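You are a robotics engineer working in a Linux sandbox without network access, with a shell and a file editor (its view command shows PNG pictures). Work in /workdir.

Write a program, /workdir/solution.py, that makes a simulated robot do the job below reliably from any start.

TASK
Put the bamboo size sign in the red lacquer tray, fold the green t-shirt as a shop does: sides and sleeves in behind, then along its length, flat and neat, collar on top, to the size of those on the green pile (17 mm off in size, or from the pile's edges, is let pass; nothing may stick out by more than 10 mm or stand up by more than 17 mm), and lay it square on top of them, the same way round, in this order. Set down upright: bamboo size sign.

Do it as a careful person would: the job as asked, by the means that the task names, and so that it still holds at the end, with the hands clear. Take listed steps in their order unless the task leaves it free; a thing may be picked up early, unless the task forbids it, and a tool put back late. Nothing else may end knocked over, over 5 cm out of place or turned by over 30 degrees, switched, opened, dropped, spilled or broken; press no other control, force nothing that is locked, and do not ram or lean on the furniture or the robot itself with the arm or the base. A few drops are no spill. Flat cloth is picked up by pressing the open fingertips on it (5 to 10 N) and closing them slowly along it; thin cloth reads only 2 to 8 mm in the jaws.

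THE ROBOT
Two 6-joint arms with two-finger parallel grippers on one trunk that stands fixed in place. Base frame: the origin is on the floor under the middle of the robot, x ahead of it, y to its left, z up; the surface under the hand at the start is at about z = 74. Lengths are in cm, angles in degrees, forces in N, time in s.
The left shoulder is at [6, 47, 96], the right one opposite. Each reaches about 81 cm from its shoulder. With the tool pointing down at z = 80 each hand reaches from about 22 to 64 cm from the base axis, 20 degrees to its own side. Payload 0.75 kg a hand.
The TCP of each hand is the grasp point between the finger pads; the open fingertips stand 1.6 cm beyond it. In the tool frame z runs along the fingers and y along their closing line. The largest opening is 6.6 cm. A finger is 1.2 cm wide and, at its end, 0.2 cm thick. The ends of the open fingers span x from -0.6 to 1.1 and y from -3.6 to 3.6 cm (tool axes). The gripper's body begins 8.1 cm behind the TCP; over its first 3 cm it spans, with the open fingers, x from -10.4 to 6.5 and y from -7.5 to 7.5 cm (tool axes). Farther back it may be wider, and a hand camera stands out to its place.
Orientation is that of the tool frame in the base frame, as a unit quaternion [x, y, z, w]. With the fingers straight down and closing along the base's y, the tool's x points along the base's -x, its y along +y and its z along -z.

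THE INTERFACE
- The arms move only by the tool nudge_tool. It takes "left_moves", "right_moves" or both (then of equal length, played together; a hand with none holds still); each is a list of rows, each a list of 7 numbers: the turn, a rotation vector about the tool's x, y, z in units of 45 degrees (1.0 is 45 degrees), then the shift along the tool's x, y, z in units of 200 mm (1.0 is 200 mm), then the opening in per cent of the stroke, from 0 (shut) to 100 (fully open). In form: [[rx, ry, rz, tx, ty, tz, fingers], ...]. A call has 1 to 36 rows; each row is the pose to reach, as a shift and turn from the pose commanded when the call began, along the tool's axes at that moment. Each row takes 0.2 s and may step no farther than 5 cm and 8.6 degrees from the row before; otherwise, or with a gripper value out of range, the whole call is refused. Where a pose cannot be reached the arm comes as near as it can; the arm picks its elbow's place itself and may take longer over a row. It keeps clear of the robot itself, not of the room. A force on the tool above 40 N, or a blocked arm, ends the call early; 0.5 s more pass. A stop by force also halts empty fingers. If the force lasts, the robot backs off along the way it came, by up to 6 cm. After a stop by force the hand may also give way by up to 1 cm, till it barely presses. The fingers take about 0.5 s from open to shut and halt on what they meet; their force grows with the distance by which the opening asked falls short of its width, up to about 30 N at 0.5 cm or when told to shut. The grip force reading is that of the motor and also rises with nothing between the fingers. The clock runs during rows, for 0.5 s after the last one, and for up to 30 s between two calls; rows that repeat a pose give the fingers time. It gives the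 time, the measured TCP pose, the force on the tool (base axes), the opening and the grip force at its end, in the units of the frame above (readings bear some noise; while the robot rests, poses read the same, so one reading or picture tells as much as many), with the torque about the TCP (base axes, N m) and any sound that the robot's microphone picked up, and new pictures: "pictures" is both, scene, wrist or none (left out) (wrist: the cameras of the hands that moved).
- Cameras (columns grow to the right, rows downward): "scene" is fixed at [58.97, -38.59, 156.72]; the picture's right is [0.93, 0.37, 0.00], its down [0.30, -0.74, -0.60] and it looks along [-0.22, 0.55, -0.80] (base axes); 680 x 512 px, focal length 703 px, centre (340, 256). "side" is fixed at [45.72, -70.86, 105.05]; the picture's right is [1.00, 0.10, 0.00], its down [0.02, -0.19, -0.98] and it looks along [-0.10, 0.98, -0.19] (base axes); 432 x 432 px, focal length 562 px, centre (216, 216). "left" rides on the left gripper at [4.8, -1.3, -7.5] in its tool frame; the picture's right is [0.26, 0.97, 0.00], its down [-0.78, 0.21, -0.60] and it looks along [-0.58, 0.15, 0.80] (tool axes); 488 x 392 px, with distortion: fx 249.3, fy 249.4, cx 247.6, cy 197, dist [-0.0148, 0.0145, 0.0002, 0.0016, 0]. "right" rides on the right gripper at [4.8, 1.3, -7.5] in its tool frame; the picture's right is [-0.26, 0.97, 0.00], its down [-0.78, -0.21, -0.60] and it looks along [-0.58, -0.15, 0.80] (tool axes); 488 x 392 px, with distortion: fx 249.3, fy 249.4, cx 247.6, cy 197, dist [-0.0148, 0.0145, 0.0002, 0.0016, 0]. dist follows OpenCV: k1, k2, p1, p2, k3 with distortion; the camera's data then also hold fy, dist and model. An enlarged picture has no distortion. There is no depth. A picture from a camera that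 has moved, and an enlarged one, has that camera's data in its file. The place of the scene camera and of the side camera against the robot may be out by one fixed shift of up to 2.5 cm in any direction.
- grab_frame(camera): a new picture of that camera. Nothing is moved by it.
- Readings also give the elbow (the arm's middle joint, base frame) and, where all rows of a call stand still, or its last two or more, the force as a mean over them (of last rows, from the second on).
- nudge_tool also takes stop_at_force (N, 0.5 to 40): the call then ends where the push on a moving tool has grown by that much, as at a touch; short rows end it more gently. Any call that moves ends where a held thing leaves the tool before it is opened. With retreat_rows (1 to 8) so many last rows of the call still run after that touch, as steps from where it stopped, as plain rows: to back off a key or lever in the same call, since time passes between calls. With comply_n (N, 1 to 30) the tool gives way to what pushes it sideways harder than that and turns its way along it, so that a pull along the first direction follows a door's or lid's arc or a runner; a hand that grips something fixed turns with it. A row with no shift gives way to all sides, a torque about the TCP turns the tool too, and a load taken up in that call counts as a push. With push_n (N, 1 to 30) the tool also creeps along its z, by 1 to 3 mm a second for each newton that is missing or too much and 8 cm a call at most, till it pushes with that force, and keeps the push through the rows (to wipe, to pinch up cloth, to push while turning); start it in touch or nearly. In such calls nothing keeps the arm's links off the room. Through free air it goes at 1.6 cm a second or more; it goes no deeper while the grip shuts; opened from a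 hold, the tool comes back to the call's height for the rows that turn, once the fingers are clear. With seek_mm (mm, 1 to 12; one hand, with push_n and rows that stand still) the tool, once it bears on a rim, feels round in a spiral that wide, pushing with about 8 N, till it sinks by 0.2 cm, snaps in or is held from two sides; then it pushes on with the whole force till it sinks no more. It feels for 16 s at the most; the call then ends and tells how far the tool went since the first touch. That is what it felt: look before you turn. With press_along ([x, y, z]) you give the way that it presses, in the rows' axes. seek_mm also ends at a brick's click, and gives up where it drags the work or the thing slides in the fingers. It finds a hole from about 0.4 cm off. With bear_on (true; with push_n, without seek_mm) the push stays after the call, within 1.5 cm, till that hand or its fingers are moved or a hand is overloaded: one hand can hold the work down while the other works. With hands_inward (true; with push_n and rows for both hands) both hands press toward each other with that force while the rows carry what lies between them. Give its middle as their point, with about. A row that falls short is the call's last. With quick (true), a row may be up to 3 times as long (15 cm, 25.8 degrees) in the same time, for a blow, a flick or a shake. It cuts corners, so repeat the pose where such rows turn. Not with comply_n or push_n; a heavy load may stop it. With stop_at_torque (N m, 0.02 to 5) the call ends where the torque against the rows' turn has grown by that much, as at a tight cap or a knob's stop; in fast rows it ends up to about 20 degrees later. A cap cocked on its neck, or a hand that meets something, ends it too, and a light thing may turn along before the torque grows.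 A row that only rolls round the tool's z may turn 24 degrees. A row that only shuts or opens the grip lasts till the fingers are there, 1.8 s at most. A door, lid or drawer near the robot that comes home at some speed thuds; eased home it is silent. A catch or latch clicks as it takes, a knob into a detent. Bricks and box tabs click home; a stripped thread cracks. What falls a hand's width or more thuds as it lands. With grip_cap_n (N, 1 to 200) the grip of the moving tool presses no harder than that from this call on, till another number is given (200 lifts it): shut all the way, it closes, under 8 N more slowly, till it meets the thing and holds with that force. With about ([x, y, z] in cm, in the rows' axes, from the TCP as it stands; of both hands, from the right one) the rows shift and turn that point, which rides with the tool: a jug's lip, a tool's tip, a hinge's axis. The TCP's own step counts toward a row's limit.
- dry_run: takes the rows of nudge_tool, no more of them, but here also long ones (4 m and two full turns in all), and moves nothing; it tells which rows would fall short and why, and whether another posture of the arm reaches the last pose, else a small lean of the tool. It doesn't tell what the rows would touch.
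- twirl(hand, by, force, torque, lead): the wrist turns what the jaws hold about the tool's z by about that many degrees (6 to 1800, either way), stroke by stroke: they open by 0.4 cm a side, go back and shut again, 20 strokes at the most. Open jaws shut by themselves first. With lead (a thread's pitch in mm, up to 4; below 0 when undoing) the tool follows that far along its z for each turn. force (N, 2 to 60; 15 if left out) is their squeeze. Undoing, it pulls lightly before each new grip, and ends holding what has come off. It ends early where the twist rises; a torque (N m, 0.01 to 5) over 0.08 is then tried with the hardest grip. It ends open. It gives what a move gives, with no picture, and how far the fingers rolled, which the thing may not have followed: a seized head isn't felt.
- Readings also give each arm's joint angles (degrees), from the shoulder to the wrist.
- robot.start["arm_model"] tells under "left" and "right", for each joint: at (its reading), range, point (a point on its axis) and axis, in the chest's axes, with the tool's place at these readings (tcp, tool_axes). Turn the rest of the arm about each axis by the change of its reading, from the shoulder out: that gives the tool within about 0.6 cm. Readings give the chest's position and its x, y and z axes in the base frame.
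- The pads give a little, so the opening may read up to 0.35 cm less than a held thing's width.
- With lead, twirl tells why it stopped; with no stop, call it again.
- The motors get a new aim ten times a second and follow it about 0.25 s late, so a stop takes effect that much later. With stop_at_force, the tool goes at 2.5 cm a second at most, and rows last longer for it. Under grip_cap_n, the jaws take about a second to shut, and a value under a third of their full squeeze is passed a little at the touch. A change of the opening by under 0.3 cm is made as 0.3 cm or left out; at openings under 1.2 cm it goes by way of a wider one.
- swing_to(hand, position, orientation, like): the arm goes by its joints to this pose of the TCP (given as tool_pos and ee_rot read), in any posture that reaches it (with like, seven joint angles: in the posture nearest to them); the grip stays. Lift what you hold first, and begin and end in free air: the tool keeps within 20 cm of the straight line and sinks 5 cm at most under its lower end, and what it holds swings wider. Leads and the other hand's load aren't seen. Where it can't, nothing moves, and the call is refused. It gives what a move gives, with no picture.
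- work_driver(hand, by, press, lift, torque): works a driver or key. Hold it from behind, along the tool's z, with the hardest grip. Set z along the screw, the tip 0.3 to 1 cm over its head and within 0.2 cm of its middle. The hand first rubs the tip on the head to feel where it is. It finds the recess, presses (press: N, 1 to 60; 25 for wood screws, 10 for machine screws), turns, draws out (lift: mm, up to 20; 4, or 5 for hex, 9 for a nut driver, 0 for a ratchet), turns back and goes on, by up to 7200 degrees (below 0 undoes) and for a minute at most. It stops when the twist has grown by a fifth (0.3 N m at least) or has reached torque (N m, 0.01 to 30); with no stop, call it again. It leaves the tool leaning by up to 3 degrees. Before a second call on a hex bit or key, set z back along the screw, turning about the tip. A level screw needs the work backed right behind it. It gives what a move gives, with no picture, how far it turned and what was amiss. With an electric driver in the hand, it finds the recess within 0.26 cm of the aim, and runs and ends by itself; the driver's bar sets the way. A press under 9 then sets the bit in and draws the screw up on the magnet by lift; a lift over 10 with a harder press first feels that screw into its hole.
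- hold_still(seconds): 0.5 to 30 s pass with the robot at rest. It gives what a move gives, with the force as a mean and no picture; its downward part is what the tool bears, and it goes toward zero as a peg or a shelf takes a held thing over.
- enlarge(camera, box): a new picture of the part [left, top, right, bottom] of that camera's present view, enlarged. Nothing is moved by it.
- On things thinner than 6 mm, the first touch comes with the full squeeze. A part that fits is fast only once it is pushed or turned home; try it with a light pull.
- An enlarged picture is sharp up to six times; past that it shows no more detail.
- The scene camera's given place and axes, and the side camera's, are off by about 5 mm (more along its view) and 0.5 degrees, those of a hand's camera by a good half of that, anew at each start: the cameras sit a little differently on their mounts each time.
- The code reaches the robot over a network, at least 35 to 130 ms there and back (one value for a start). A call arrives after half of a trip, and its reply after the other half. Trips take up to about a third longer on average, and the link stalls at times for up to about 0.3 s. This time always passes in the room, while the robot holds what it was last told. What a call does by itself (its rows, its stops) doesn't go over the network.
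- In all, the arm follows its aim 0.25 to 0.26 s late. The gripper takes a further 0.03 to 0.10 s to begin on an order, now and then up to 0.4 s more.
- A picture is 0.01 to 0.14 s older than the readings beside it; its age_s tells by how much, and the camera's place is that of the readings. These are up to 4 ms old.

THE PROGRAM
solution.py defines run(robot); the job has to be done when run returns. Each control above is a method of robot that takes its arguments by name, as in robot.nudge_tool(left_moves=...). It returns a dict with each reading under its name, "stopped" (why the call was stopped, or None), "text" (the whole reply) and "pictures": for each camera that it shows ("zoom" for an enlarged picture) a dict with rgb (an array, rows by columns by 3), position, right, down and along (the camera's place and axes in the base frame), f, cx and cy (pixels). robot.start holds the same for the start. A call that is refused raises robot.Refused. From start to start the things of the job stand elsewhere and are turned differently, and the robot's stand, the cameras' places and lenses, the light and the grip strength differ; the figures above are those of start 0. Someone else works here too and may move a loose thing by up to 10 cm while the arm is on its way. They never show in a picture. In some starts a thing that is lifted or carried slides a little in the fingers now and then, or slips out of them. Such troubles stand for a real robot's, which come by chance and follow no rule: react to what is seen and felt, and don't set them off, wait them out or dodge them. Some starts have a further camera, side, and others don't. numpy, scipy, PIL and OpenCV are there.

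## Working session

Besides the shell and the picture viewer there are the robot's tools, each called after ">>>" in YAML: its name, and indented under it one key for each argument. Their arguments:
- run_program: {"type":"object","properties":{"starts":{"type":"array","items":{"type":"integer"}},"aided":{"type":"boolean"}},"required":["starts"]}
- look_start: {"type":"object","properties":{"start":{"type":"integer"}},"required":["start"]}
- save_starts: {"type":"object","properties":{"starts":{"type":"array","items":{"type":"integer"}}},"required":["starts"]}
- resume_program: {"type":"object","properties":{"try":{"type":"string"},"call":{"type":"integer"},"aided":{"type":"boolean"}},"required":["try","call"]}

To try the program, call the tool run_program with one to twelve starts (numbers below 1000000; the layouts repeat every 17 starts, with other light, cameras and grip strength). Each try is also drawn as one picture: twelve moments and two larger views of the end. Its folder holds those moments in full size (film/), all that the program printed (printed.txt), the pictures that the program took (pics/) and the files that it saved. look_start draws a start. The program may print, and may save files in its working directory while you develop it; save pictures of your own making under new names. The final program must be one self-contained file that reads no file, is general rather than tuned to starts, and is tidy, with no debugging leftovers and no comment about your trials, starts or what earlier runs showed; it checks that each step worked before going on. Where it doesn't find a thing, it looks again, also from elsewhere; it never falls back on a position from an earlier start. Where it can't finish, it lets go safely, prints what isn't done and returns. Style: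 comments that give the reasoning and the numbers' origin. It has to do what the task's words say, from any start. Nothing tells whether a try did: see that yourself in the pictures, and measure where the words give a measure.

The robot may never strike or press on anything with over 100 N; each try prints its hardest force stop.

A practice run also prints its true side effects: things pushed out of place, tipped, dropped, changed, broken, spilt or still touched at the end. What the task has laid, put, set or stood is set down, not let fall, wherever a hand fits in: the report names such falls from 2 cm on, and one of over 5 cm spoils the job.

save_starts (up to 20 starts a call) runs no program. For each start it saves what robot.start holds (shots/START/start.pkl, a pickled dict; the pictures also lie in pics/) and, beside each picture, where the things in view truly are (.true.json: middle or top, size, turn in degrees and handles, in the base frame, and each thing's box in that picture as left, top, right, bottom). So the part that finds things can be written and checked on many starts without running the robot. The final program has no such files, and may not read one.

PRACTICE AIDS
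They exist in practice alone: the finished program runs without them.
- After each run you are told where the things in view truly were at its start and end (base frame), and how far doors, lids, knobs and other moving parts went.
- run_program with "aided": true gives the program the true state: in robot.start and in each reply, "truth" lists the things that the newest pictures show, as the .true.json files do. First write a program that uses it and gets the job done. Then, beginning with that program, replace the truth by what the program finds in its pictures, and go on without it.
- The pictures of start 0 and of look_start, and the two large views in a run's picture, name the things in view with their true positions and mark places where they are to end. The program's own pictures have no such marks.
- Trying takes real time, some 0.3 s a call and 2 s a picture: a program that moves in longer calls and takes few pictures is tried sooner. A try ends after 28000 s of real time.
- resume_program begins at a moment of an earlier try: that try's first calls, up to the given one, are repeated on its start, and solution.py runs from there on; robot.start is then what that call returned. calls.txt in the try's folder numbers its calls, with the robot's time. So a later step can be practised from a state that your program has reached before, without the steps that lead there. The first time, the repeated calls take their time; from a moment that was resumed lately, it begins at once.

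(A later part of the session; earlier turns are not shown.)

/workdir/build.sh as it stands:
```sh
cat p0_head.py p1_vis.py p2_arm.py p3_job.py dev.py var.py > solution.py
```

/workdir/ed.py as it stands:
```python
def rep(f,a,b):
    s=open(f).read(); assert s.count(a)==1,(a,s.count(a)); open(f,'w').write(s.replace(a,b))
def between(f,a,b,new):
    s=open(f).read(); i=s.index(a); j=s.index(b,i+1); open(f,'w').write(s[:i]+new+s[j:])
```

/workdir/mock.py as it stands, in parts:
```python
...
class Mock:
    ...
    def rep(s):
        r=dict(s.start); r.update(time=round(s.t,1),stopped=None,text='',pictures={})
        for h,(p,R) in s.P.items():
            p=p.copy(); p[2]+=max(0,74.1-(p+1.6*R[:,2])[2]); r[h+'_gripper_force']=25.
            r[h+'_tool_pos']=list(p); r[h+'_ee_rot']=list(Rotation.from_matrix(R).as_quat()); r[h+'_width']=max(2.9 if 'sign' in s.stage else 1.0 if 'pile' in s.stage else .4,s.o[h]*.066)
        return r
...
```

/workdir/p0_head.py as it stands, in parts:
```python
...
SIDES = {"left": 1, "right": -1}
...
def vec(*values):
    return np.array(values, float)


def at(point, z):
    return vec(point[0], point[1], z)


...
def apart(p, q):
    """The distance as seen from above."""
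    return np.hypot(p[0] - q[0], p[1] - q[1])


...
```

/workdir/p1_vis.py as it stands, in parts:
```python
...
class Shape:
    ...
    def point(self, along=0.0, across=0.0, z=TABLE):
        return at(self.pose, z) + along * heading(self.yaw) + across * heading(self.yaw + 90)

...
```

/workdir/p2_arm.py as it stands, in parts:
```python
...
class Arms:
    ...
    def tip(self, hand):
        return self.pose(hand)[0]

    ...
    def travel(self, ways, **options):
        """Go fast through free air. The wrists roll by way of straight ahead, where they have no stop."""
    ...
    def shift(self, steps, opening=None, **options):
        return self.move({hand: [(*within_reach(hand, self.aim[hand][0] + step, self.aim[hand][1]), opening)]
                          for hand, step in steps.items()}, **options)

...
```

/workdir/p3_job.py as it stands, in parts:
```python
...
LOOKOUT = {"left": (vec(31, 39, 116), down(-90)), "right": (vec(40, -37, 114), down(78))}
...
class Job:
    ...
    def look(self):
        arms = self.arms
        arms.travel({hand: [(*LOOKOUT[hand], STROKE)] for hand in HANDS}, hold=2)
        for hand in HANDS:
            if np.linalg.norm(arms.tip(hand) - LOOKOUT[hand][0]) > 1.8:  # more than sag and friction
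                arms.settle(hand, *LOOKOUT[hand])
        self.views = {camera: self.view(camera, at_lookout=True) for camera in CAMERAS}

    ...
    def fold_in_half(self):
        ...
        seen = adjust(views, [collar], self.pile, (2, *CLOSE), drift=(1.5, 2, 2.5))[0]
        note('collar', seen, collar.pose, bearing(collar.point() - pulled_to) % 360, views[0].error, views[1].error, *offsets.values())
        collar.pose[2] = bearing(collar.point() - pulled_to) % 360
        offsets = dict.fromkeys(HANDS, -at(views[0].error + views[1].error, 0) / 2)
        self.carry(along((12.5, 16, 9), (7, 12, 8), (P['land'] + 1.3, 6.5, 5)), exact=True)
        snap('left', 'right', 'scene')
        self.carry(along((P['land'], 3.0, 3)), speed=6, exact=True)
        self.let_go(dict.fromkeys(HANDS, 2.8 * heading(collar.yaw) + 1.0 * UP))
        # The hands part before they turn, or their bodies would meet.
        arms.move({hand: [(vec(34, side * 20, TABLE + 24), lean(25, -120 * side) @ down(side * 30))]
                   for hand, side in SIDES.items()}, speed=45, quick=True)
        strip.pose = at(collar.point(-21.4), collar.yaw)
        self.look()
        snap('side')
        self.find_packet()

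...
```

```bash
        turn, back = lean(26, toward) @ down(toward), -2.5 * heading(toward)
        arms.travel({"left": [(touch + back + 12 * UP, turn, STROKE)]})
        arms.move({"left": [(touch + back + 2 * UP,)]})
        touch = touch + arms.lag("left")
        turn = about(UP, goal[2] - pile.yaw + bias - LASTING[5] * self.errors["left"][5]) @ turn
        arms.move({"left": [(touch + back,), (touch,), (touch + step, turn)]}, speed=5)
        arms.move({"left": [(touch + step + back,), (touch + step + back + 12 * UP,)]}, speed=20)
        for shirt in self.pile:
            shirt.pose = shirt.pose + step
        self.look()
        self.fit_pile(others)
        expect(abs(pile.local(goal)[1]) < 1.8, "the pile hasn't slid far enough", Missed)

    def fetch_pile(self):
        """Bring the pile to y = 22.5, where the right hand reaches it, and clear of the robot's body."""
        if self.home is None:
            self.home = self.pile[0].pose.copy()
        packet = self.cloth(0.6, 2.0).part(lambda x, y: y < self.shirt.pose[1] + FOLDED_WIDTH / 2 + 2)
        self.push_pile(vec(max(self.home[0], 31.5), 22.5, self.home[2]), -2, [packet])

    def return_pile(self):
        if self.home is not None:
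            self.push_pile(self.home, -4)
        snap('side')

    def lay_on_pile(self):
        """Lift the packet by both ends of its crease, and draw it onto the pile over the far edge."""
        arms, pile, packet, half, depth = self.arms, self.pile[0], self.shirt, 6.5, 4.2
        outline = self.find_packet()
        # The jaws take in 2.9 cm of the packet; the rest hangs. Places on the pile count from its far edge.
        hang, end = FOLDED_LENGTH - 2.9, 3.45 + P['end'] - FOLDED_LENGTH
        at_pile = dict.fromkeys(HANDS, 0)

        def over_pile(*path):
            return abreast(CREASE_TURNS, half + 0.2, at_pile, pile.point(FOLDED_LENGTH / 2, 0, PILE_TOP), pile.yaw, path)

        # The packet will hide the pile, so the empty hands first see how they stand to it.
        at_pile = self.hover({hand: within_reach(hand, *way[0]) for hand, way in over_pile((end, 2, 0)).items()}, STROKE, outline)
        at_packet = self.clamp(far_edge(outline, packet, CREASE_TURNS, half), outline, depth,
                               step=1.3, most=28, thickness=12 * LAYER, force=5)
        # Both halves together read 0.7 to 0.9 cm; the upper one alone would let the packet fall open.
        self.check_grip(HANDS, 0.55 if self.tries < 2 else 0.15, 2.5)
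        lift = ((-0.5, 4, -20), (-2, 13, -5), (-2, 20, 0), (2, PILE_TOP - TABLE + hang + 2.5, 0))
        self.carry(abreast(CREASE_TURNS, half + 0.2, at_packet, packet.point(depth), wrap(packet.yaw - 180), lift), speed=10)
        # The packet dips behind the pile, whose edge then combs the hem half flat under it.
        self.carry(over_pile((3.5, hang + 2.5, 0), (3, hang - 1, 0)), speed=10)
        self.carry(over_pile((2.7, hang - P['dip'], 0)), speed=10, exact=True, hold=1)
        snap('side', 'scene')
        self.carry(over_pile((-4.5, hang - P['dip'], 0)), speed=8, exact=True)
        snap('side', 'scene')
        self.carry(over_pile((end / 2 - 2, hang / 2 + 3, 0)), speed=8, exact=True)
        snap('side', 'scene')
        self.carry(over_pile((end + 2.5, 4.7, -6)), speed=8, exact=True)
        self.carry(over_pile((end, 2.2, -8)), speed=8, exact=True)
        snap('side', 'left', 'right')
        self.let_go(dict.fromkeys(HANDS, -3.2 * heading(pile.yaw) + 0.6 * UP), opening=3)
        snap('side', 'scene')
        # A light pat flattens the two corners that were held.
        arms.reach(over_pile((3.4 - FOLDED_LENGTH, 6, -5)))
        arms.shift(dict.fromkeys(HANDS, -3 * UP), 2, rows=3, hold=5, push_n=4)
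        arms.shift(dict.fromkeys(HANDS, vec(0.7, 0, 7)), speed=8)
        snap('left', 'right')
        self.look()
        snap('side')

    def check_pile(self):
        """The shirt has to show the outline of a folded one, square on the pile."""
        pile, laid = self.pile[0], folded_shirt(PILE_TOP + 2.6)
        laid.pose = pile.pose.copy()
        seen = adjust(self.seen_by(CAMERAS), [laid], self.pile, (1.5, 0.8, 0.4, 0.3), drift=(2, 2, 6))[0]
        note('laid', seen, pile.local(laid.pose), laid.yaw - pile.yaw)
        self.pile.append(laid)
        experiment(self)
        expect(seen > 0.3 and apart(laid.pose, pile.pose) < 3, "the t-shirt doesn't lie square on the pile")


def run(robot):
    job = Job(robot)
    parts = {"put the sign in the tray": (job.survey, job.move_sign),
             "fold the t-shirt": (job.turn_shirt, job.fold_first_side, job.fold_second_side, job.turn_strip, job.fold_in_half),
             "lay the t-shirt square on the pile": (job.fetch_pile, job.lay_on_pile, job.check_pile)}
    undone = list(parts)
    try:
        for part, steps in parts.items():
            for step in steps:
                stage(job, step.__name__)
                job.attempt(step)
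            undone.remove(part)
    except (Failed, robot.Refused) as reason:
        print(f"Not done: {', '.join(undone)}; {reason}.")
        note('FAILED', str(reason))
        with contextlib.suppress(Failed, robot.Refused):
            job.put_back()
            job.look()
    try:
        stage(job, "return_pile")
        job.attempt(job.return_pile)
    except (Failed, robot.Refused) as reason:
        print(f"Not done: slide the pile back to its place; {reason}.")
        note('FAILED', str(reason))
E
cat >> dev.py <<'E'
def experiment(job):
    if not P['nudge']: return
    arms, pile = job.arms, job.pile[0]; dx, dy, da, force = P['nudge']; zero = dict.fromkeys(HANDS, 0); o = pile.point(0, 0, PILE_TOP)
    W = abreast(CREASE_TURNS, 6.5, zero, o, pile.yaw, [(0, 12, 0), (0, 5, 0)])
    arms.travel({h: [(*within_reach(h, *W[h][0]), STROKE)] for h in HANDS}); arms.reach({h: W[h][1:] for h in HANDS}); snap('left', 'right')
    job.press({h: W[h][1][0] for h in HANDS}, force); snap('scene')
    V = abreast(CREASE_TURNS, 6.5, zero, o, pile.yaw + da, [(0, 5, 0)])
    arms.reach({h: [(arms.aim[h][0] + V[h][0][0] - W[h][1][0] + vec(dx, dy, 0), about(UP, da) @ arms.aim[h][1])] for h in HANDS}, rows=6, hold=2, push_n=force)
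    arms.shift(dict.fromkeys(HANDS, vec(0.7, 0, 7)), speed=8); job.look(); snap('side')
E
cat > var.py <<'E'
STOP_AT = None
VARIANTS = {200: dict(nudge=(2, 0, 0, 2)), 201: dict(nudge=(-2, 0, 0, 2), look_lean=0), 202: dict(nudge=(0, 2, 0, 2)), 203: dict(nudge=(0, 0, 12, 2), look_lean=0), 204: dict(nudge=(2, 0, 0, 4), look_lean=12)}
E
sed -i "s/x = \[l for l in rep\['text'\].split('\\\\n') if l and not l.startswith(('left_'/x = [l for l in rep['text'].split('\\\\n') if l and not l.startswith(('stops so far', 'left_'/" dev.py; grep -c "stops so far" dev.py
python3 - <<'E'
from ed import *
rep('mock.py',"T[0].pose=job.shirt.pose+[.5,.5,2]","T[0].pose=at(job.shirt.point(11),job.shirt.yaw)+[.5,.5,2]")
rep('mock.py',"(81 if s.stage=='lay_on_pile' and","(81 if s.stage in('lay_on_pile','check_pile') and")
rep('mock.py',"if 'Traceback' in str(a[0]) else None","if 'Traceback' in str(a[0]) else None")
E
sh build.sh && python3 mock.py v 200 | cut -c1-200 | grep -v "^\[" | head -80
```

```text
1
{'hem_more': 1.2, 'sleeve_more': -0.7, 'sleeve_z': 2.4, 'hem_z': 1.7, 'land': 3.1, 'dip': 4.9, 'end': 0.6, 'nudge': (2, 0, 0, 2), 'look_lean': 6}
== survey (after call 0) cpu=0.6
  # find t-shirt 0.94 [26.45, -10.03, -5.0]
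  # find green pile 0.71 [33.09, 30.95, 0.0]
  # find tray 0.93 [61.0, 27.5, -90.0]
  # seen [1.0, 1.0, 0.75, 0.55]
  # errors [0.04, -0.66, -0.48, 0.24, 0.11, -0.12] [0.04, 0.49, -0.34, -0.15, 0.46, -0.0] [-0.4, 0.82, -0.25, -0.39, 0.03, -0.06]
  # poses [25.77, -10.33, -4.48] [60.8, 27.47, -90.03] [33.04, 30.69, 0.03] [34.27, 29.8, -3.11]
== move_sign (after call 4) cpu=0.8
  # find sign 0.81 [33.0, 29.5, -80.0]
  # sign 78.2 [32.8, 30.35, -86.89] [0.0, 0.42] [-2.87, -28.0]
  # sign near 1.0 [32.78, 30.48, -86.28] [-0.05, -0.33, -0.15, -0.03, 0.11, -0.32]
  # tray 1.0 [60.8, 27.47, -89.99] [-0.3, -0.26, -0.08, -0.37, 0.43, -0.13] 2.2
  # find sign 0.65 [60.5, 22.5, -90.0]
  # find sign 0.68 [61.0, 27.0, -90.0]
  # sign 74.5 [60.79, 27.47, -88.26] [0.0, 0.32] [-0.02, 0.04]
== turn_shirt (after call 23) cpu=1.2
  # find t-shirt 0.94 [25.45, -10.03, -5.0]
  # shirt 1.0 [25.76, -10.3, -4.47]
  # hand error left [-0.11, -0.05, -0.15, 0.13, 0.22, -0.19] [0.0] 83.0
  # hand error right [0.01, 0.11, -0.06, 0.06, 0.15, 0.03] [0.0] 93.0
  # find t-shirt 0.92 [45.0, -30.64, 90.0]
  # shirt 1.0 [43.84, -30.4, 87.88]
== fold_first_side (after call 34) cpu=1.5
  # part [43.94, -30.38, 88.01] 1.0
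  # part [43.85, -30.4, 87.86] 1.0
  # hand error left [-0.16, 0.12, 0.09, -0.02, 0.21, -0.02] [0.0] 334.0
  # hand error right [-0.33, 0.18, 0.05, -0.35, 0.1, 0.04] [0.0] 338.0
== fold_second_side (after call 50) cpu=1.8
  # part [52.03, -29.16, 90.75] 1.0
  # part [52.14, -28.9, 90.96] 1.0
  # far [9.18, 9.2]
  # hand error left [-0.31, 0.06, 0.03, -0.11, 0.42, -0.32] [0.0] 283.0
  # hand error right [-0.36, 0.2, -0.13, -0.1, 0.29, -0.04] [0.0] 279.0
  # lag [-0.16, 0.04, 0.0] [0.0, -0.0, 0.0]
  # ends [-0.0, -0.02, 0.0] [0.0, 0.02, 0.0]
  # find t-shirt with its sides folded in 0.96 [52.0, -28.9, 90.0]
  # strip [52.02, -28.78, 90.96] [18.74, 18.74]
== turn_strip (after call 70) cpu=2.2
  # find t-shirt with its sides folded in 0.96 [52.0, -28.9, 90.0]
  # strip [52.02, -28.78, 90.96] [18.74, 18.74]
  # hand error left [-0.46, -0.01, 0.44, 0.28, 0.1, 0.15] [0.0] 151.0
  # hand error right [-0.03, -0.01, -0.03, -0.06, 0.13, -0.19] [0.0] 211.0
  # find t-shirt with its sides folded in 0.78 [53.9, -0.0, 180.0]
  # strip [53.97, -0.57, 178.39] [18.47, 18.68]
== fold_in_half (after call 81) cpu=2.4
  # find t-shirt with its sides folded in 0.78 [53.9, -0.0, 180.0]
  # strip [53.97, -0.57, 178.39] [18.47, 18.68]
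  # hand error left [-0.44, 0.21, 0.06, 0.14, 0.19, -0.11] [0.0] 177.0
  # hand error right [-0.43, -0.21, 0.07, -0.06, 0.22, 0.09] [0.0] 177.0
  # lag [-0.16, 0.04, 0.0] [-0.0, -0.0, 0.0]
  # collar 0.39 [24.09, -0.07, 178.67] 178.92 [-0.06, -0.05, -0.06, -0.61, 0.28, 0.06] [0.05, -0.05, 0.1, -0.03, 0.12, -0.13] [0.44, -0.21, -0.0] [0.43, 0.21, -0.0]
  # lag [-0.16, 0.04, 0.0] [0.0, -0.0, 0.0]
  # lag [-0.16, 0.04, 0.0] [0.0, -0.0, 0.0]
  # packet [45.73, 0.75, 182.34] [8.69, 9.47] [9.07, 9.17] [0.12, -0.17] [21.66, -0.07]
== fetch_pile (after call 112) cpu=2.8
  # pile [0.81, 0.56, 1.0] [32.9, 22.24, -0.03] [34.24, 21.25, -3.17]
== lay_on_pile (after call 120) cpu=2.9
  # packet [45.73, 0.67, 182.22] [8.8, 9.47] [8.79, 9.1] [0.19, -0.19] [21.66, -0.09]
  # hand error left [-0.07, -0.36, -0.07, 0.26, 0.08, -0.13] [0.0] 309.0
  # hand error right [-0.12, -0.27, -0.31, 0.27, 0.63, -0.22] [0.0] 265.0
  # hand error left [-0.11, 0.0, -0.04, 0.03, 0.22, -0.07] [0.0] 192.0
  # hand error right [-0.07, -0.04, -0.01, 0.0, -0.03, 0.18] [0.0] 184.0
  # lag [-0.16, 0.04, 0.0] [-0.0, -0.0, -0.0]
  # lag [-0.16, 0.04, 0.0] [-0.0, -0.0, -0.0]
  # lag [-0.16, 0.04, 0.0] [-0.0, -0.0, -0.0]
  # lag [-0.16, 0.04, 0.0] [-0.0, -0.0, -0.0]
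  # lag [-0.16, 0.04, 0.0] [-0.0, -0.0, -0.0]
== check_pile (after call 165) cpu=3.3
  # laid 0.96 [0.02, -0.04] -0.12
== return_pile (after call 178) cpu=3.4
  # pile [0.38, 0.56, 0.94] [32.91, 30.42, -0.17] [34.35, 29.28, -3.31] [32.93, 30.32, -0.07]
200 sim time 185 {'fold_second_side l platform': 0.3, 'fold_in_half l table': 1.2, 'fold_in_half l platform': 0.7, 'fold_in_half l pile': 1.4, 'fold_in_half r table': 1.7, 'fold_in_half r platform': 0
```

```bash
cd /workdir && python3 - <<'E'
from ed import *
between('p3_job.py','''        # The hands part before they turn''','''        strip.pose = at(collar.point(-21.4)''','')
rep('p3_job.py','''        arms = self.arms
        arms.travel({hand: [(*LOOKOUT''','''        arms = self.arms
        if apart(arms.tip("left"), arms.tip("right")) < 20:  # part before turning, or the hands' bodies meet
            arms.shift({hand: vec(0, 11 * side, 12) for hand, side in SIDES.items()}, speed=30, quick=True)
        arms.travel({hand: [(*LOOKOUT''')
E
sh build.sh && python3 mock.py q 200 201 202 203 204 205 212 214 216 220
```

```text
200 sim time 188 {'fold_second_side l platform': 0.3, 'fold_in_half l table': 1.2, 'fold_in_half l platform': 0.7, 'fold_in_half l pile': 1.4, 'fold_in_half r table': 1.7, 'fold_in_half r platform': 0.7, 'lay_on_pile hands': 1.1, 'lay_on_pile l pile': 0.3}
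201 sim time 187 {'fold_second_side l platform': 0.3, 'turn_strip l platform': 1.8, 'fold_in_half l table': 1.0, 'fold_in_half l platform': 0.7, 'fold_in_half l pile': 1.4, 'fold_in_half r table': 1.7, 'fold_in_half r platform': 0.7, 'lay_on_pile hands': 1.3, 'lay_on_pile l pile': 0.5}
202 sim time 187 {'fold_second_side l platform': 0.3, 'fold_in_half l table': 1.2, 'fold_in_half l platform': 0.7, 'fold_in_half l pile': 1.4, 'fold_in_half r table': 1.7, 'fold_in_half r platform': 0.7, 'lay_on_pile hands': 1.3, 'lay_on_pile l pile': 0.3}
203 sim time 188 {'fold_second_side l platform': 0.3, 'fold_in_half l table': 1.2, 'fold_in_half l platform': 1.0, 'fold_in_half l pile': 0.3, 'fold_in_half r table': 1.7, 'fold_in_half r platform': 0.7, 'lay_on_pile hands': 1.6, 'lay_on_pile l pile': 0.3, 'lay_on_pile r reach': 1.6}
204 sim time 188 {'move_sign l wall': 1.3, 'fold_second_side l platform': 0.3, 'turn_strip l platform': 1.7, 'fold_in_half l table': 1.2, 'fold_in_half l platform': 0.7, 'fold_in_half l pile': 1.4, 'fold_in_half r table': 1.7, 'fold_in_half r platform': 0.7, 'lay_on_pile hands': 1.3, 'lay_on_pile l pile': 0.3}
205 sim time 174 {'fold_second_side l platform': 0.3, 'turn_strip l platform': 1.8, 'fold_in_half l table': 1.3, 'fold_in_half l platform': 0.8, 'fold_in_half l pile': 1.4, 'fold_in_half r table': 1.7, 'fold_in_half r platform': 0.7, 'lay_on_pile hands': 1.2, 'lay_on_pile l pile': 0.8}
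212 sim time 175 {'turn_shirt l platform': 1.1, 'turn_shirt r platform': 1.3, 'fold_second_side l wall': 1.8, 'fold_second_side l platform': 0.3, 'fold_second_side r wall': 0.1, 'turn_strip l platform': 1.7, 'turn_strip r wall': 0.1, 'fold_in_half l table': 1.2, 'fold_in_half l wall': 0.9, 'fold_in_half l platform': 1.0, 'fold_in_half r table': 1.7, 'fold_in_half r wall': 1.0, 'fold_in_half r platform': 0.7, 'fetch_pile l platform': 1.8, 'lay_on_pile hands': 1.3, 'lay_on_pile l pile': 1.4}
214 sim time 175 {'fold_second_side l platform': 0.3, 'fold_in_half l table': 1.3, 'fold_in_half l platform': 0.9, 'fold_in_half l pile': 0.3, 'fold_in_half r table': 1.7, 'fold_in_half r platform': 0.7, 'lay_on_pile hands': 1.2, 'lay_on_pile l pile': 0.3, 'lay_on_pile r reach': 0.6}
216 sim time 174 {'fold_second_side l platform': 0.3, 'fold_in_half l table': 1.3, 'fold_in_half l platform': 1.0, 'fold_in_half l pile': 0.1, 'fold_in_half r table': 1.7, 'fold_in_half r platform': 0.7, 'lay_on_pile hands': 1.4, 'lay_on_pile l pile': 0.3, 'lay_on_pile r reach': 1.8}
220 sim time 175 {'fold_second_side l platform': 0.3, 'fold_in_half l table': 1.2, 'fold_in_half l platform': 1.1, 'fold_in_half l pile': 0.3, 'fold_in_half r table': 1.7, 'fold_in_half r platform': 0.7, 'lay_on_pile hands': 1.5, 'lay_on_pile l pile': 0.3, 'lay_on_pile r reach': 1.6}
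```

```bash
cd /workdir && K="fold_in_half l pile" python3 mock.py q 216 | head -12 | cut -c1-200; K="lay_on_pile l pile" python3 mock.py q 216 | head -20 | cut -c1-200
```

```text
l pile 1.2 ([53.7, 5.4, 76.9], [-0.06, -0.55, -0.83]) ([53.3, -6.0, 76.9], [-0.05, 0.53, -0.85])
l pile 1.2 ([53.7, 5.4, 76.9], [-0.06, -0.55, -0.83]) ([53.3, -6.0, 76.9], [-0.05, 0.53, -0.85])
l pile 1.4 ([53.9, 5.8, 76.0], [-0.06, -0.55, -0.83]) ([53.7, -6.4, 76.0], [-0.05, 0.53, -0.85])
l pile 1.7 ([54.2, 6.3, 75.1], [-0.06, -0.55, -0.83]) ([54.0, -6.7, 75.1], [-0.05, 0.53, -0.85])
l pile 1.7 ([54.2, 6.3, 75.1], [-0.06, -0.55, -0.83]) ([54.0, -6.7, 75.1], [-0.05, 0.53, -0.85])
l pile 1.7 ([54.2, 6.3, 75.1], [-0.06, -0.55, -0.83]) ([54.0, -6.7, 75.1], [-0.05, 0.53, -0.85])
l pile 1.7 ([54.2, 6.3, 75.1], [-0.06, -0.55, -0.83]) ([54.0, -6.7, 75.1], [-0.05, 0.53, -0.85])
l pile 1.7 ([54.2, 6.3, 75.1], [-0.06, -0.55, -0.83]) ([54.0, -6.7, 75.1], [-0.05, 0.53, -0.85])
l pile 1.7 ([54.2, 6.3, 75.1], [-0.06, -0.55, -0.83]) ([54.0, -6.7, 75.1], [-0.05, 0.53, -0.85])
l pile 1.7 ([54.2, 6.3, 75.1], [-0.06, -0.55, -0.83]) ([54.0, -6.7, 75.1], [-0.05, 0.53, -0.85])
l pile 1.7 ([54.2, 6.3, 75.1], [-0.06, -0.55, -0.83]) ([54.0, -6.7, 75.1], [-0.05, 0.53, -0.85])
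l pile 0.7 ([53.2, 5.4, 73.7], [-0.07, -0.55, -0.83]) ([53.0, -5.8, 73.7], [-0.06, 0.53, -0.84])
l pile 1.4 ([43.3, 6.7, 73.5], [-0.21, -0.3, -0.93]) ([43.4, -4.4, 73.5], [-0.23, 0.38, -0.89])
l pile 1.2 ([42.7, 6.7, 73.5], [-0.27, -0.3, -0.91]) ([42.8, -4.4, 73.5], [-0.28, 0.38, -0.88])
l pile 0.8 ([42.2, 6.7, 73.5], [-0.35, -0.31, -0.89]) ([42.3, -4.5, 73.5], [-0.36, 0.38, -0.85])
l pile 0.3 ([41.6, 6.6, 73.4], [-0.44, -0.31, -0.84]) ([41.7, -4.5, 73.4], [-0.45, 0.37, -0.81])
l pile 0.3 ([41.2, 6.6, 73.2], [-0.44, -0.31, -0.84]) ([41.3, -4.5, 73.2], [-0.45, 0.37, -0.81])
l pile 0.3 ([40.7, 6.6, 72.9], [-0.44, -0.31, -0.84]) ([40.8, -4.5, 72.9], [-0.45, 0.37, -0.81])
l pile 0.3 ([41.0, 6.8, 73.6], [-0.44, -0.31, -0.84]) ([41.2, -4.8, 73.6], [-0.45, 0.37, -0.81])
l pile 1.3 ([41.1, 7.1, 75.0], [-0.4, -0.31, -0.86]) ([41.3, -5.2, 75.0], [-0.41, 0.37, -0.83])
216 sim time 174 {'fold_second_side l platform': 0.3, 'fold_in_half l table': 1.3, 'fold_in_half l platform': 1.0, 'fold_in_half l pile': 0.1, 'fold_in_half r table': 1.7, 'fold_in_half r platform': 0
```

>>> run_program:
  starts: [200,201,202,203,204,205,206,208,211,212,214,216]
  aided: true

```text
start 200: the program ran to its end; ended at 215 s after 191 calls; force stops 0; side effects: none; picture: runs/017_start200/film.png
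truly, at the start (base frame, cm): bamboo size sign middle [32.9, 30.7, 80.9], turned -86.0 degrees; red lacquer tray top [61.2, 27.8, 74.5], turned -90.0 degrees; green t-shirt middle [49.2, -12.3, 74.2], its own corners (two of the hem, then the upper outer ends) [[27.4, 6.1, 74.2], [24.9, -27.1, 74.2], [58.7, -38.3, 74.3], [62.5, 12.0, 74.2]], the middle of its top edge [69.4, -13.8, 74.2], 100% lying open; folded green t-shirt middle [33.2, 31.0, 77.1], turned -90.0 degrees; folded green t-shirt middle [34.3, 30.2, 75.0], turned -93.0 degrees; lacquer tray middle [61.2, 27.8, 74.6], turned -90.0 degrees; tea towel middle [37.4, 53.1, 75.4], its own corners [[40.0, 51.5, 74.1], [45.5, 47.7, 74.1], [32.6, 45.9, 74.1], [26.9, 62.8, 74.7]], 37% lying open
truly, at the end (base frame, cm): bamboo size sign middle [61.6, 27.9, 77.2], turned -88.0 degrees; red lacquer tray top [61.2, 27.8, 74.5], turned -90.0 degrees; green t-shirt middle [29.4, 31.0, 79.3], its own corners (two of the hem, then the upper outer ends) [[40.3, 35.2, 78.4], [40.1, 27.1, 78.6], [30.5, 35.5, 79.1], [34.3, 26.5, 79.9]], the middle of its top edge [40.7, 30.7, 78.3], 25% lying open; folded green t-shirt middle [33.3, 30.4, 77.1], turned -90.0 degrees; folded green t-shirt middle [34.4, 30.2, 75.0], turned -91.0 degrees

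start 201: the program ran to its end; ended at 214 s after 190 calls; force stops 0; side effects: none; picture: runs/017_start201/film.png
truly, at the start (base frame, cm): bamboo size sign middle [32.4, 29.8, 80.9], turned -86.0 degrees; red lacquer tray top [60.6, 32.0, 74.5], turned -56.0 degrees; green t-shirt middle [45.6, -6.8, 74.2], its own corners (two of the hem, then the upper outer ends) [[25.0, 12.9, 74.2], [20.4, -20.0, 74.2], [53.5, -33.4, 74.3], [60.5, 16.6, 74.3]], the middle of its top edge [65.7, -9.6, 74.2], 100% lying open; folded green t-shirt middle [32.7, 30.1, 77.1], turned -89.0 degrees; folded green t-shirt middle [33.8, 29.3, 75.0], turned -92.0 degrees; lacquer tray middle [60.6, 32.0, 74.6], turned -56.0 degrees; tea towel middle [37.4, 58.1, 75.4], its own corners [[40.0, 56.5, 74.1], [45.5, 52.7, 74.1], [32.6, 50.9, 74.1], [26.9, 67.8, 74.7]], 37% lying open
truly, at the end (base frame, cm): bamboo size sign middle [60.5, 31.9, 77.2], turned -57.0 degrees; red lacquer tray top [60.6, 32.0, 74.5], turned -56.0 degrees; green t-shirt middle [29.8, 30.4, 79.4], its own corners (two of the hem, then the upper outer ends) [[41.3, 31.5, 78.4], [40.4, 27.7, 78.8], [30.1, 35.6, 79.1], [33.4, 25.2, 80.6]], the middle of its top edge [40.6, 30.0, 79.1], 26% lying open; folded green t-shirt middle [33.0, 30.1, 77.1], turned -91.0 degrees; folded green t-shirt middle [34.3, 30.2, 75.0], turned -91.0 degrees

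start 202: the program ran to its end; ended at 217 s after 190 calls; force stops 0; side effects: none; picture: runs/017_start202/film.png
truly, at the start (base frame, cm): bamboo size sign middle [33.1, 30.0, 80.9], turned -81.0 degrees; red lacquer tray top [54.7, 31.5, 74.5], turned -90.0 degrees; green t-shirt middle [47.1, -12.0, 74.2], its own corners (two of the hem, then the upper outer ends) [[24.9, 5.9, 74.2], [23.1, -27.4, 74.2], [57.2, -37.9, 74.3], [60.0, 12.5, 74.3]], the middle of its top edge [67.4, -13.2, 74.2], 100% lying open; folded green t-shirt middle [33.4, 30.4, 77.1], turned -85.0 degrees; folded green t-shirt middle [34.8, 30.0, 75.0], turned -87.0 degrees; lacquer tray middle [54.7, 31.5, 74.6], turned -90.0 degrees; tea towel middle [37.4, 53.1, 75.4], its own corners [[40.0, 51.5, 74.1], [45.5, 47.7, 74.1], [32.6, 45.9, 74.1], [26.9, 62.8, 74.7]], 37% lying open
truly, at the end (base frame, cm): bamboo size sign middle [55.1, 31.3, 77.2], turned -89.0 degrees; red lacquer tray top [54.7, 31.5, 74.5], turned -90.0 degrees; green t-shirt middle [31.8, 30.9, 79.5], its own corners (two of the hem, then the upper outer ends) [[42.5, 32.8, 79.4], [42.1, 28.1, 78.6], [34.6, 34.9, 79.2], [37.2, 27.9, 81.3]], the middle of its top edge [42.6, 32.0, 79.0], 26% lying open; folded green t-shirt middle [33.4, 30.5, 77.1], turned -87.0 degrees; folded green t-shirt middle [34.9, 30.5, 75.0], turned -88.0 degrees

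start 203: the program ran to its end; ended at 203 s after 191 calls; force stops 0; side effects: none; picture: runs/017_start203/film.png
truly, at the start (base frame, cm): bamboo size sign middle [38.4, 31.2, 80.9], turned -90.0 degrees; red lacquer tray top [65.3, 29.7, 74.5], turned -93.0 degrees; green t-shirt middle [50.4, -12.1, 74.2], its own corners (two of the hem, then the upper outer ends) [[29.4, 7.2, 74.2], [25.5, -25.9, 74.2], [58.8, -38.5, 74.3], [64.7, 11.6, 74.3]], the middle of its top edge [70.6, -14.4, 74.2], 100% lying open; folded green t-shirt middle [38.7, 31.5, 77.1], turned -94.0 degrees; folded green t-shirt middle [39.7, 30.2, 75.0], turned -96.0 degrees; lacquer tray middle [65.3, 29.7, 74.6], turned -93.0 degrees; tea towel middle [42.4, 53.1, 75.4], its own corners [[45.0, 51.5, 74.1], [50.5, 47.7, 74.1], [37.6, 45.9, 74.1], [31.9, 62.8, 74.7]], 37% lying open
truly, at the end (base frame, cm): bamboo size sign middle [65.1, 29.2, 77.2], turned -76.0 degrees; red lacquer tray top [65.3, 29.7, 74.5], turned -93.0 degrees; green t-shirt middle [35.1, 31.1, 79.3], its own corners (two of the hem, then the upper outer ends) [[47.0, 34.3, 78.5], [45.5, 27.0, 79.5], [37.2, 35.6, 79.3], [38.5, 26.6, 80.3]], the middle of its top edge [46.6, 31.4, 79.1], 27% lying open; folded green t-shirt middle [39.4, 30.8, 77.1], turned -96.0 degrees; folded green t-shirt middle [40.5, 29.9, 75.0], turned -97.0 degrees

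start 204: the program ran to its end; ended at 227 s after 189 calls; force stops 0; side effects: none; picture: runs/017_start204/film.png
truly, at the start (base frame, cm): bamboo size sign middle [33.2, 31.3, 80.9], turned -83.0 degrees; red lacquer tray top [64.4, 30.9, 74.5], turned -81.0 degrees; green t-shirt middle [44.7, -6.5, 74.2], its own corners (two of the hem, then the upper outer ends) [[21.9, 10.6, 74.2], [21.2, -22.7, 74.2], [55.7, -32.0, 74.3], [56.7, 18.5, 74.3]], the middle of its top edge [65.0, -6.9, 74.2], 100% lying open; folded green t-shirt middle [33.5, 31.7, 77.1], turned -87.0 degrees; folded green t-shirt middle [34.7, 31.1, 75.0], turned -90.0 degrees; tea towel middle [37.4, 58.1, 75.4], its own corners [[40.0, 56.5, 74.1], [45.5, 52.7, 74.1], [32.6, 50.9, 74.1], [26.9, 67.8, 74.7]], 37% lying open; lacquer tray middle [64.4, 30.9, 74.6], turned -81.0 degrees
truly, at the end (base frame, cm): bamboo size sign middle [64.8, 30.9, 77.2], turned -69.0 degrees; red lacquer tray top [64.4, 30.9, 74.5], turned -81.0 degrees; green t-shirt middle [31.8, 31.6, 79.4], its own corners (two of the hem, then the upper outer ends) [[42.1, 36.1, 78.8], [42.8, 27.9, 78.9], [33.8, 36.4, 79.2], [36.5, 27.2, 79.9]], the middle of its top edge [43.0, 32.9, 78.3], 26% lying open; folded green t-shirt middle [33.6, 31.1, 77.1], turned -87.0 degrees; folded green t-shirt middle [35.1, 31.4, 75.0], turned -88.0 degrees

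start 205: the program ran to its end; ended at 205 s after 175 calls; force stops 0; side effects: none; picture: runs/017_start205/film.png
truly, at the start (base frame, cm): bamboo size sign middle [32.7, 29.7, 80.9], turned -89.0 degrees; red lacquer tray top [58.6, 30.2, 74.5], turned -65.0 degrees; green t-shirt middle [46.5, -10.8, 74.2], its own corners (two of the hem, then the upper outer ends) [[23.5, 6.0, 74.2], [23.2, -27.2, 74.2], [57.8, -36.1, 74.3], [58.2, 14.3, 74.3]], the middle of its top edge [66.8, -11.0, 74.2], 100% lying open; folded green t-shirt middle [33.0, 30.0, 77.1], turned -93.0 degrees; folded green t-shirt middle [34.0, 28.9, 75.0], turned -96.0 degrees; lacquer tray middle [58.6, 30.2, 74.6], turned -65.0 degrees; tea towel middle [37.4, 53.1, 75.4], its own corners [[40.0, 51.5, 74.1], [45.5, 47.7, 74.1], [32.6, 45.9, 74.1], [26.9, 62.8, 74.7]], 37% lying open
truly, at the end (base frame, cm): bamboo size sign middle [59.1, 30.3, 77.2], turned -63.0 degrees; red lacquer tray top [58.6, 30.2, 74.5], turned -65.0 degrees; green t-shirt middle [31.6, 30.4, 79.3], its own corners (two of the hem, then the upper outer ends) [[41.7, 32.1, 79.1], [41.3, 27.3, 79.0], [33.4, 37.5, 79.5], [35.8, 24.2, 79.5]], the middle of its top edge [43.5, 30.2, 78.3], 27% lying open; folded green t-shirt middle [33.2, 29.8, 77.1], turned -94.0 degrees; folded green t-shirt middle [34.3, 29.5, 75.0], turned -94.0 degrees

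start 206: the program ran to its end; ended at 194 s after 176 calls; force stops 0; side effects: none; picture: runs/017_start206/film.png
truly, at the start (base frame, cm): bamboo size sign middle [33.1, 32.9, 80.9], turned -81.0 degrees; red lacquer tray top [63.3, 33.7, 74.5], turned -67.0 degrees; green t-shirt middle [47.5, -6.2, 74.2], its own corners (two of the hem, then the upper outer ends) [[24.6, 10.7, 74.2], [24.2, -22.6, 74.2], [58.7, -31.6, 74.3], [59.2, 18.9, 74.2]], the middle of its top edge [67.8, -6.5, 74.2], 100% lying open; folded green t-shirt middle [33.4, 33.3, 77.1], turned -85.0 degrees; folded green t-shirt middle [34.8, 32.9, 75.0], turned -87.0 degrees; lacquer tray middle [63.3, 33.7, 74.6], turned -67.0 degrees; tea towel middle [37.4, 58.1, 75.4], its own corners [[40.0, 56.5, 74.1], [45.5, 52.7, 74.1], [32.6, 50.9, 74.1], [26.9, 67.8, 74.7]], 37% lying open
truly, at the end (base frame, cm): bamboo size sign middle [64.2, 33.2, 77.2], turned -65.0 degrees; red lacquer tray top [63.3, 33.7, 74.5], turned -67.0 degrees; green t-shirt middle [31.5, 34.5, 79.3], its own corners (two of the hem, then the upper outer ends) [[40.6, 40.7, 79.3], [43.0, 31.7, 79.0], [33.2, 39.4, 79.3], [36.8, 30.9, 79.5]], the middle of its top edge [42.5, 36.8, 78.8], 28% lying open; folded green t-shirt middle [32.8, 33.8, 77.1], turned -81.0 degrees; folded green t-shirt middle [34.2, 34.6, 75.0], turned -83.0 degrees

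start 208: the program ran to its end; ended at 206 s after 176 calls; force stops 0; side effects: none; picture: runs/017_start208/film.png
truly, at the start (base frame, cm): bamboo size sign middle [33.1, 30.3, 80.9], turned -85.0 degrees; red lacquer tray top [62.0, 31.5, 74.5], turned -59.0 degrees; green t-shirt middle [47.4, -6.9, 74.2], its own corners (two of the hem, then the upper outer ends) [[26.2, 12.2, 74.2], [22.6, -20.9, 74.2], [56.1, -33.2, 74.3], [61.3, 16.9, 74.2]], the middle of its top edge [67.6, -9.1, 74.2], 100% lying open; folded green t-shirt middle [33.4, 30.6, 77.1], turned -89.0 degrees; folded green t-shirt middle [34.5, 29.9, 75.0], turned -91.0 degrees; tea towel middle [37.4, 58.1, 75.4], its own corners [[40.0, 56.5, 74.1], [45.5, 52.7, 74.1], [32.6, 50.9, 74.1], [26.9, 67.8, 74.7]], 37% lying open; lacquer tray middle [62.0, 31.5, 74.6], turned -59.0 degrees
truly, at the end (base frame, cm): bamboo size sign middle [62.5, 31.6, 77.2], turned -58.0 degrees; red lacquer tray top [62.0, 31.5, 74.5], turned -59.0 degrees; green t-shirt middle [32.2, 30.4, 79.5], its own corners (two of the hem, then the upper outer ends) [[44.0, 34.1, 79.0], [41.9, 24.4, 78.7], [35.4, 33.8, 79.1], [36.8, 25.6, 80.5]], the middle of its top edge [42.9, 29.1, 78.5], 26% lying open; folded green t-shirt middle [33.5, 30.7, 77.1], turned -91.0 degrees; folded green t-shirt middle [34.7, 30.6, 75.0], turned -92.0 degrees

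start 211: the program ran to its end; ended at 63 s after 55 calls; force stops 0; side effects: none; picture: runs/017_start211/film.png
truly, at the start (base frame, cm): bamboo size sign middle [33.0, 31.4, 80.9], turned -90.0 degrees; red lacquer tray top [62.0, 36.7, 74.5], turned -90.0 degrees; green t-shirt middle [45.7, -7.1, 74.2], its own corners (two of the hem, then the upper outer ends) [[25.3, 12.9, 74.2], [20.3, -20.0, 74.2], [53.2, -33.8, 74.3], [60.9, 16.1, 74.3]], the middle of its top edge [65.8, -10.2, 74.2], 100% lying open; folded green t-shirt middle [33.3, 31.7, 77.1], turned -94.0 degrees; folded green t-shirt middle [34.3, 30.4, 75.0], turned -97.0 degrees; lacquer tray middle [62.0, 36.7, 74.6], turned -90.0 degrees; tea towel middle [37.4, 58.1, 75.4], its own corners [[40.0, 56.5, 74.1], [45.5, 52.7, 74.1], [32.6, 50.9, 74.1], [26.9, 67.8, 74.7]], 37% lying open
truly, at the end (base frame, cm): bamboo size sign middle [60.9, 36.5, 77.2], turned -93.0 degrees; red lacquer tray top [62.0, 36.7, 74.5], turned -90.0 degrees; green t-shirt middle [48.3, -4.8, 74.7], its own corners (two of the hem, then the upper outer ends) [[54.8, -27.3, 74.4], [37.0, -24.7, 74.9], [28.9, 3.8, 74.2], [48.7, 5.0, 77.4]], the middle of its top edge [52.1, 14.8, 74.3], 78% lying open; folded green t-shirt middle [33.3, 31.7, 77.1], turned -94.0 degrees; folded green t-shirt middle [34.3, 30.4, 75.0], turned -97.0 degrees
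Not done: fold the t-shirt, lay the t-shirt square on the pile; the first side hasn't come to lie on its fold line.

start 212: the program ran to its end; ended at 118 s after 101 calls; force stops 4, the hardest at 48 N; side effects: none; picture: runs/017_start212/film.png
truly, at the start (base frame, cm): bamboo size sign middle [28.7, 32.2, 80.9], turned -86.0 degrees; red lacquer tray top [55.6, 29.4, 74.5], turned -85.0 degrees; green t-shirt middle [41.5, -6.7, 74.2], its own corners (two of the hem, then the upper outer ends) [[18.7, 10.4, 74.2], [18.0, -22.9, 74.2], [52.5, -32.2, 74.3], [53.5, 18.3, 74.3]], the middle of its top edge [61.8, -7.1, 74.2], 100% lying open; folded green t-shirt middle [29.1, 32.6, 77.1], turned -90.0 degrees; folded green t-shirt middle [30.1, 31.7, 75.0], turned -92.0 degrees; lacquer tray middle [55.6, 29.4, 74.6], turned -85.0 degrees; tea towel middle [32.4, 58.1, 75.4], its own corners [[35.0, 56.5, 74.1], [40.5, 52.7, 74.1], [27.6, 50.9, 74.1], [21.9, 67.8, 74.7]], 37% lying open
truly, at the end (base frame, cm): bamboo size sign middle [56.3, 30.0, 77.2], turned -83.0 degrees; red lacquer tray top [55.6, 29.4, 74.5], turned -85.0 degrees; green t-shirt middle [54.6, -6.1, 74.8], its own corners (two of the hem, then the upper outer ends) [[57.1, -27.8, 75.5], [53.1, -29.3, 75.6], [61.6, 4.6, 76.3], [47.7, 6.6, 74.6]], the middle of its top edge [52.2, 13.6, 74.2], 48% lying open; folded green t-shirt middle [29.1, 32.6, 77.1], turned -90.0 degrees; folded green t-shirt middle [30.1, 31.7, 75.0], turned -92.0 degrees
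Trying again: a hand has met something.
Trying again: a hand has met something.
Trying again: a hand has met something.
Not done: fold the t-shirt, lay the t-shirt square on the pile; a hand has met something.

start 214: the program ran to its end; ended at 208 s after 177 calls; force stops 0; side effects: none; picture: runs/017_start214/film.png
truly, at the start (base frame, cm): bamboo size sign middle [37.9, 29.6, 80.9], turned -79.0 degrees; red lacquer tray top [62.3, 30.3, 74.5], turned -81.0 degrees; green t-shirt middle [51.0, -12.2, 74.2], its own corners (two of the hem, then the upper outer ends) [[30.7, 7.8, 74.2], [25.6, -25.1, 74.2], [58.4, -38.8, 74.2], [66.2, 11.0, 74.3]], the middle of its top edge [71.1, -15.3, 74.2], 100% lying open; folded green t-shirt middle [38.1, 29.9, 77.1], turned -83.0 degrees; folded green t-shirt middle [39.5, 29.7, 75.0], turned -86.0 degrees; tea towel middle [42.4, 53.1, 75.4], its own corners [[45.0, 51.5, 74.1], [50.5, 47.7, 74.1], [37.6, 45.9, 74.1], [31.9, 62.8, 74.7]], 37% lying open; lacquer tray middle [62.3, 30.3, 74.6], turned -81.0 degrees
truly, at the end (base frame, cm): bamboo size sign middle [62.7, 30.2, 77.2], turned -82.0 degrees; red lacquer tray top [62.3, 30.3, 74.5], turned -81.0 degrees; green t-shirt middle [35.8, 30.4, 79.4], its own corners (two of the hem, then the upper outer ends) [[46.6, 35.3, 79.3], [47.6, 28.9, 78.8], [38.8, 35.4, 79.2], [41.3, 26.7, 80.4]], the middle of its top edge [46.3, 33.2, 79.5], 27% lying open; folded green t-shirt middle [37.7, 29.9, 77.1], turned -81.0 degrees; folded green t-shirt middle [39.2, 30.8, 75.0], turned -81.0 degrees

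start 216: the program ran to its end; ended at 211 s after 176 calls; force stops 0; side effects: none; picture: runs/017_start216/film.png
truly, at the start (base frame, cm): bamboo size sign middle [38.3, 30.3, 80.9], turned -87.0 degrees; red lacquer tray top [60.5, 34.6, 74.5], turned -98.0 degrees; green t-shirt middle [49.4, -10.7, 74.2], its own corners (two of the hem, then the upper outer ends) [[27.4, 7.4, 74.2], [25.2, -25.8, 74.2], [59.2, -36.7, 74.3], [62.5, 13.7, 74.3]], the middle of its top edge [69.7, -12.1, 74.2], 100% lying open; folded green t-shirt middle [38.7, 30.6, 77.1], turned -91.0 degrees; folded green t-shirt middle [39.7, 29.7, 75.0], turned -93.0 degrees; lacquer tray middle [60.5, 34.6, 74.6], turned -98.0 degrees; tea towel middle [42.4, 53.1, 75.4], its own corners [[45.0, 51.5, 74.1], [50.5, 47.7, 74.1], [37.6, 45.9, 74.1], [31.9, 62.8, 74.7]], 37% lying open
truly, at the end (base frame, cm): bamboo size sign middle [60.8, 34.2, 77.2], turned -94.0 degrees; red lacquer tray top [60.5, 34.6, 74.5], turned -98.0 degrees; green t-shirt middle [35.4, 31.6, 79.1], its own corners (two of the hem, then the upper outer ends) [[46.3, 38.2, 78.4], [46.9, 29.0, 78.7], [37.0, 37.4, 79.1], [39.8, 27.4, 79.6]], the middle of its top edge [46.4, 33.1, 78.7], 26% lying open; folded green t-shirt middle [39.0, 29.7, 77.1], turned -90.0 degrees; folded green t-shirt middle [40.1, 29.6, 75.0], turned -91.0 degrees
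```

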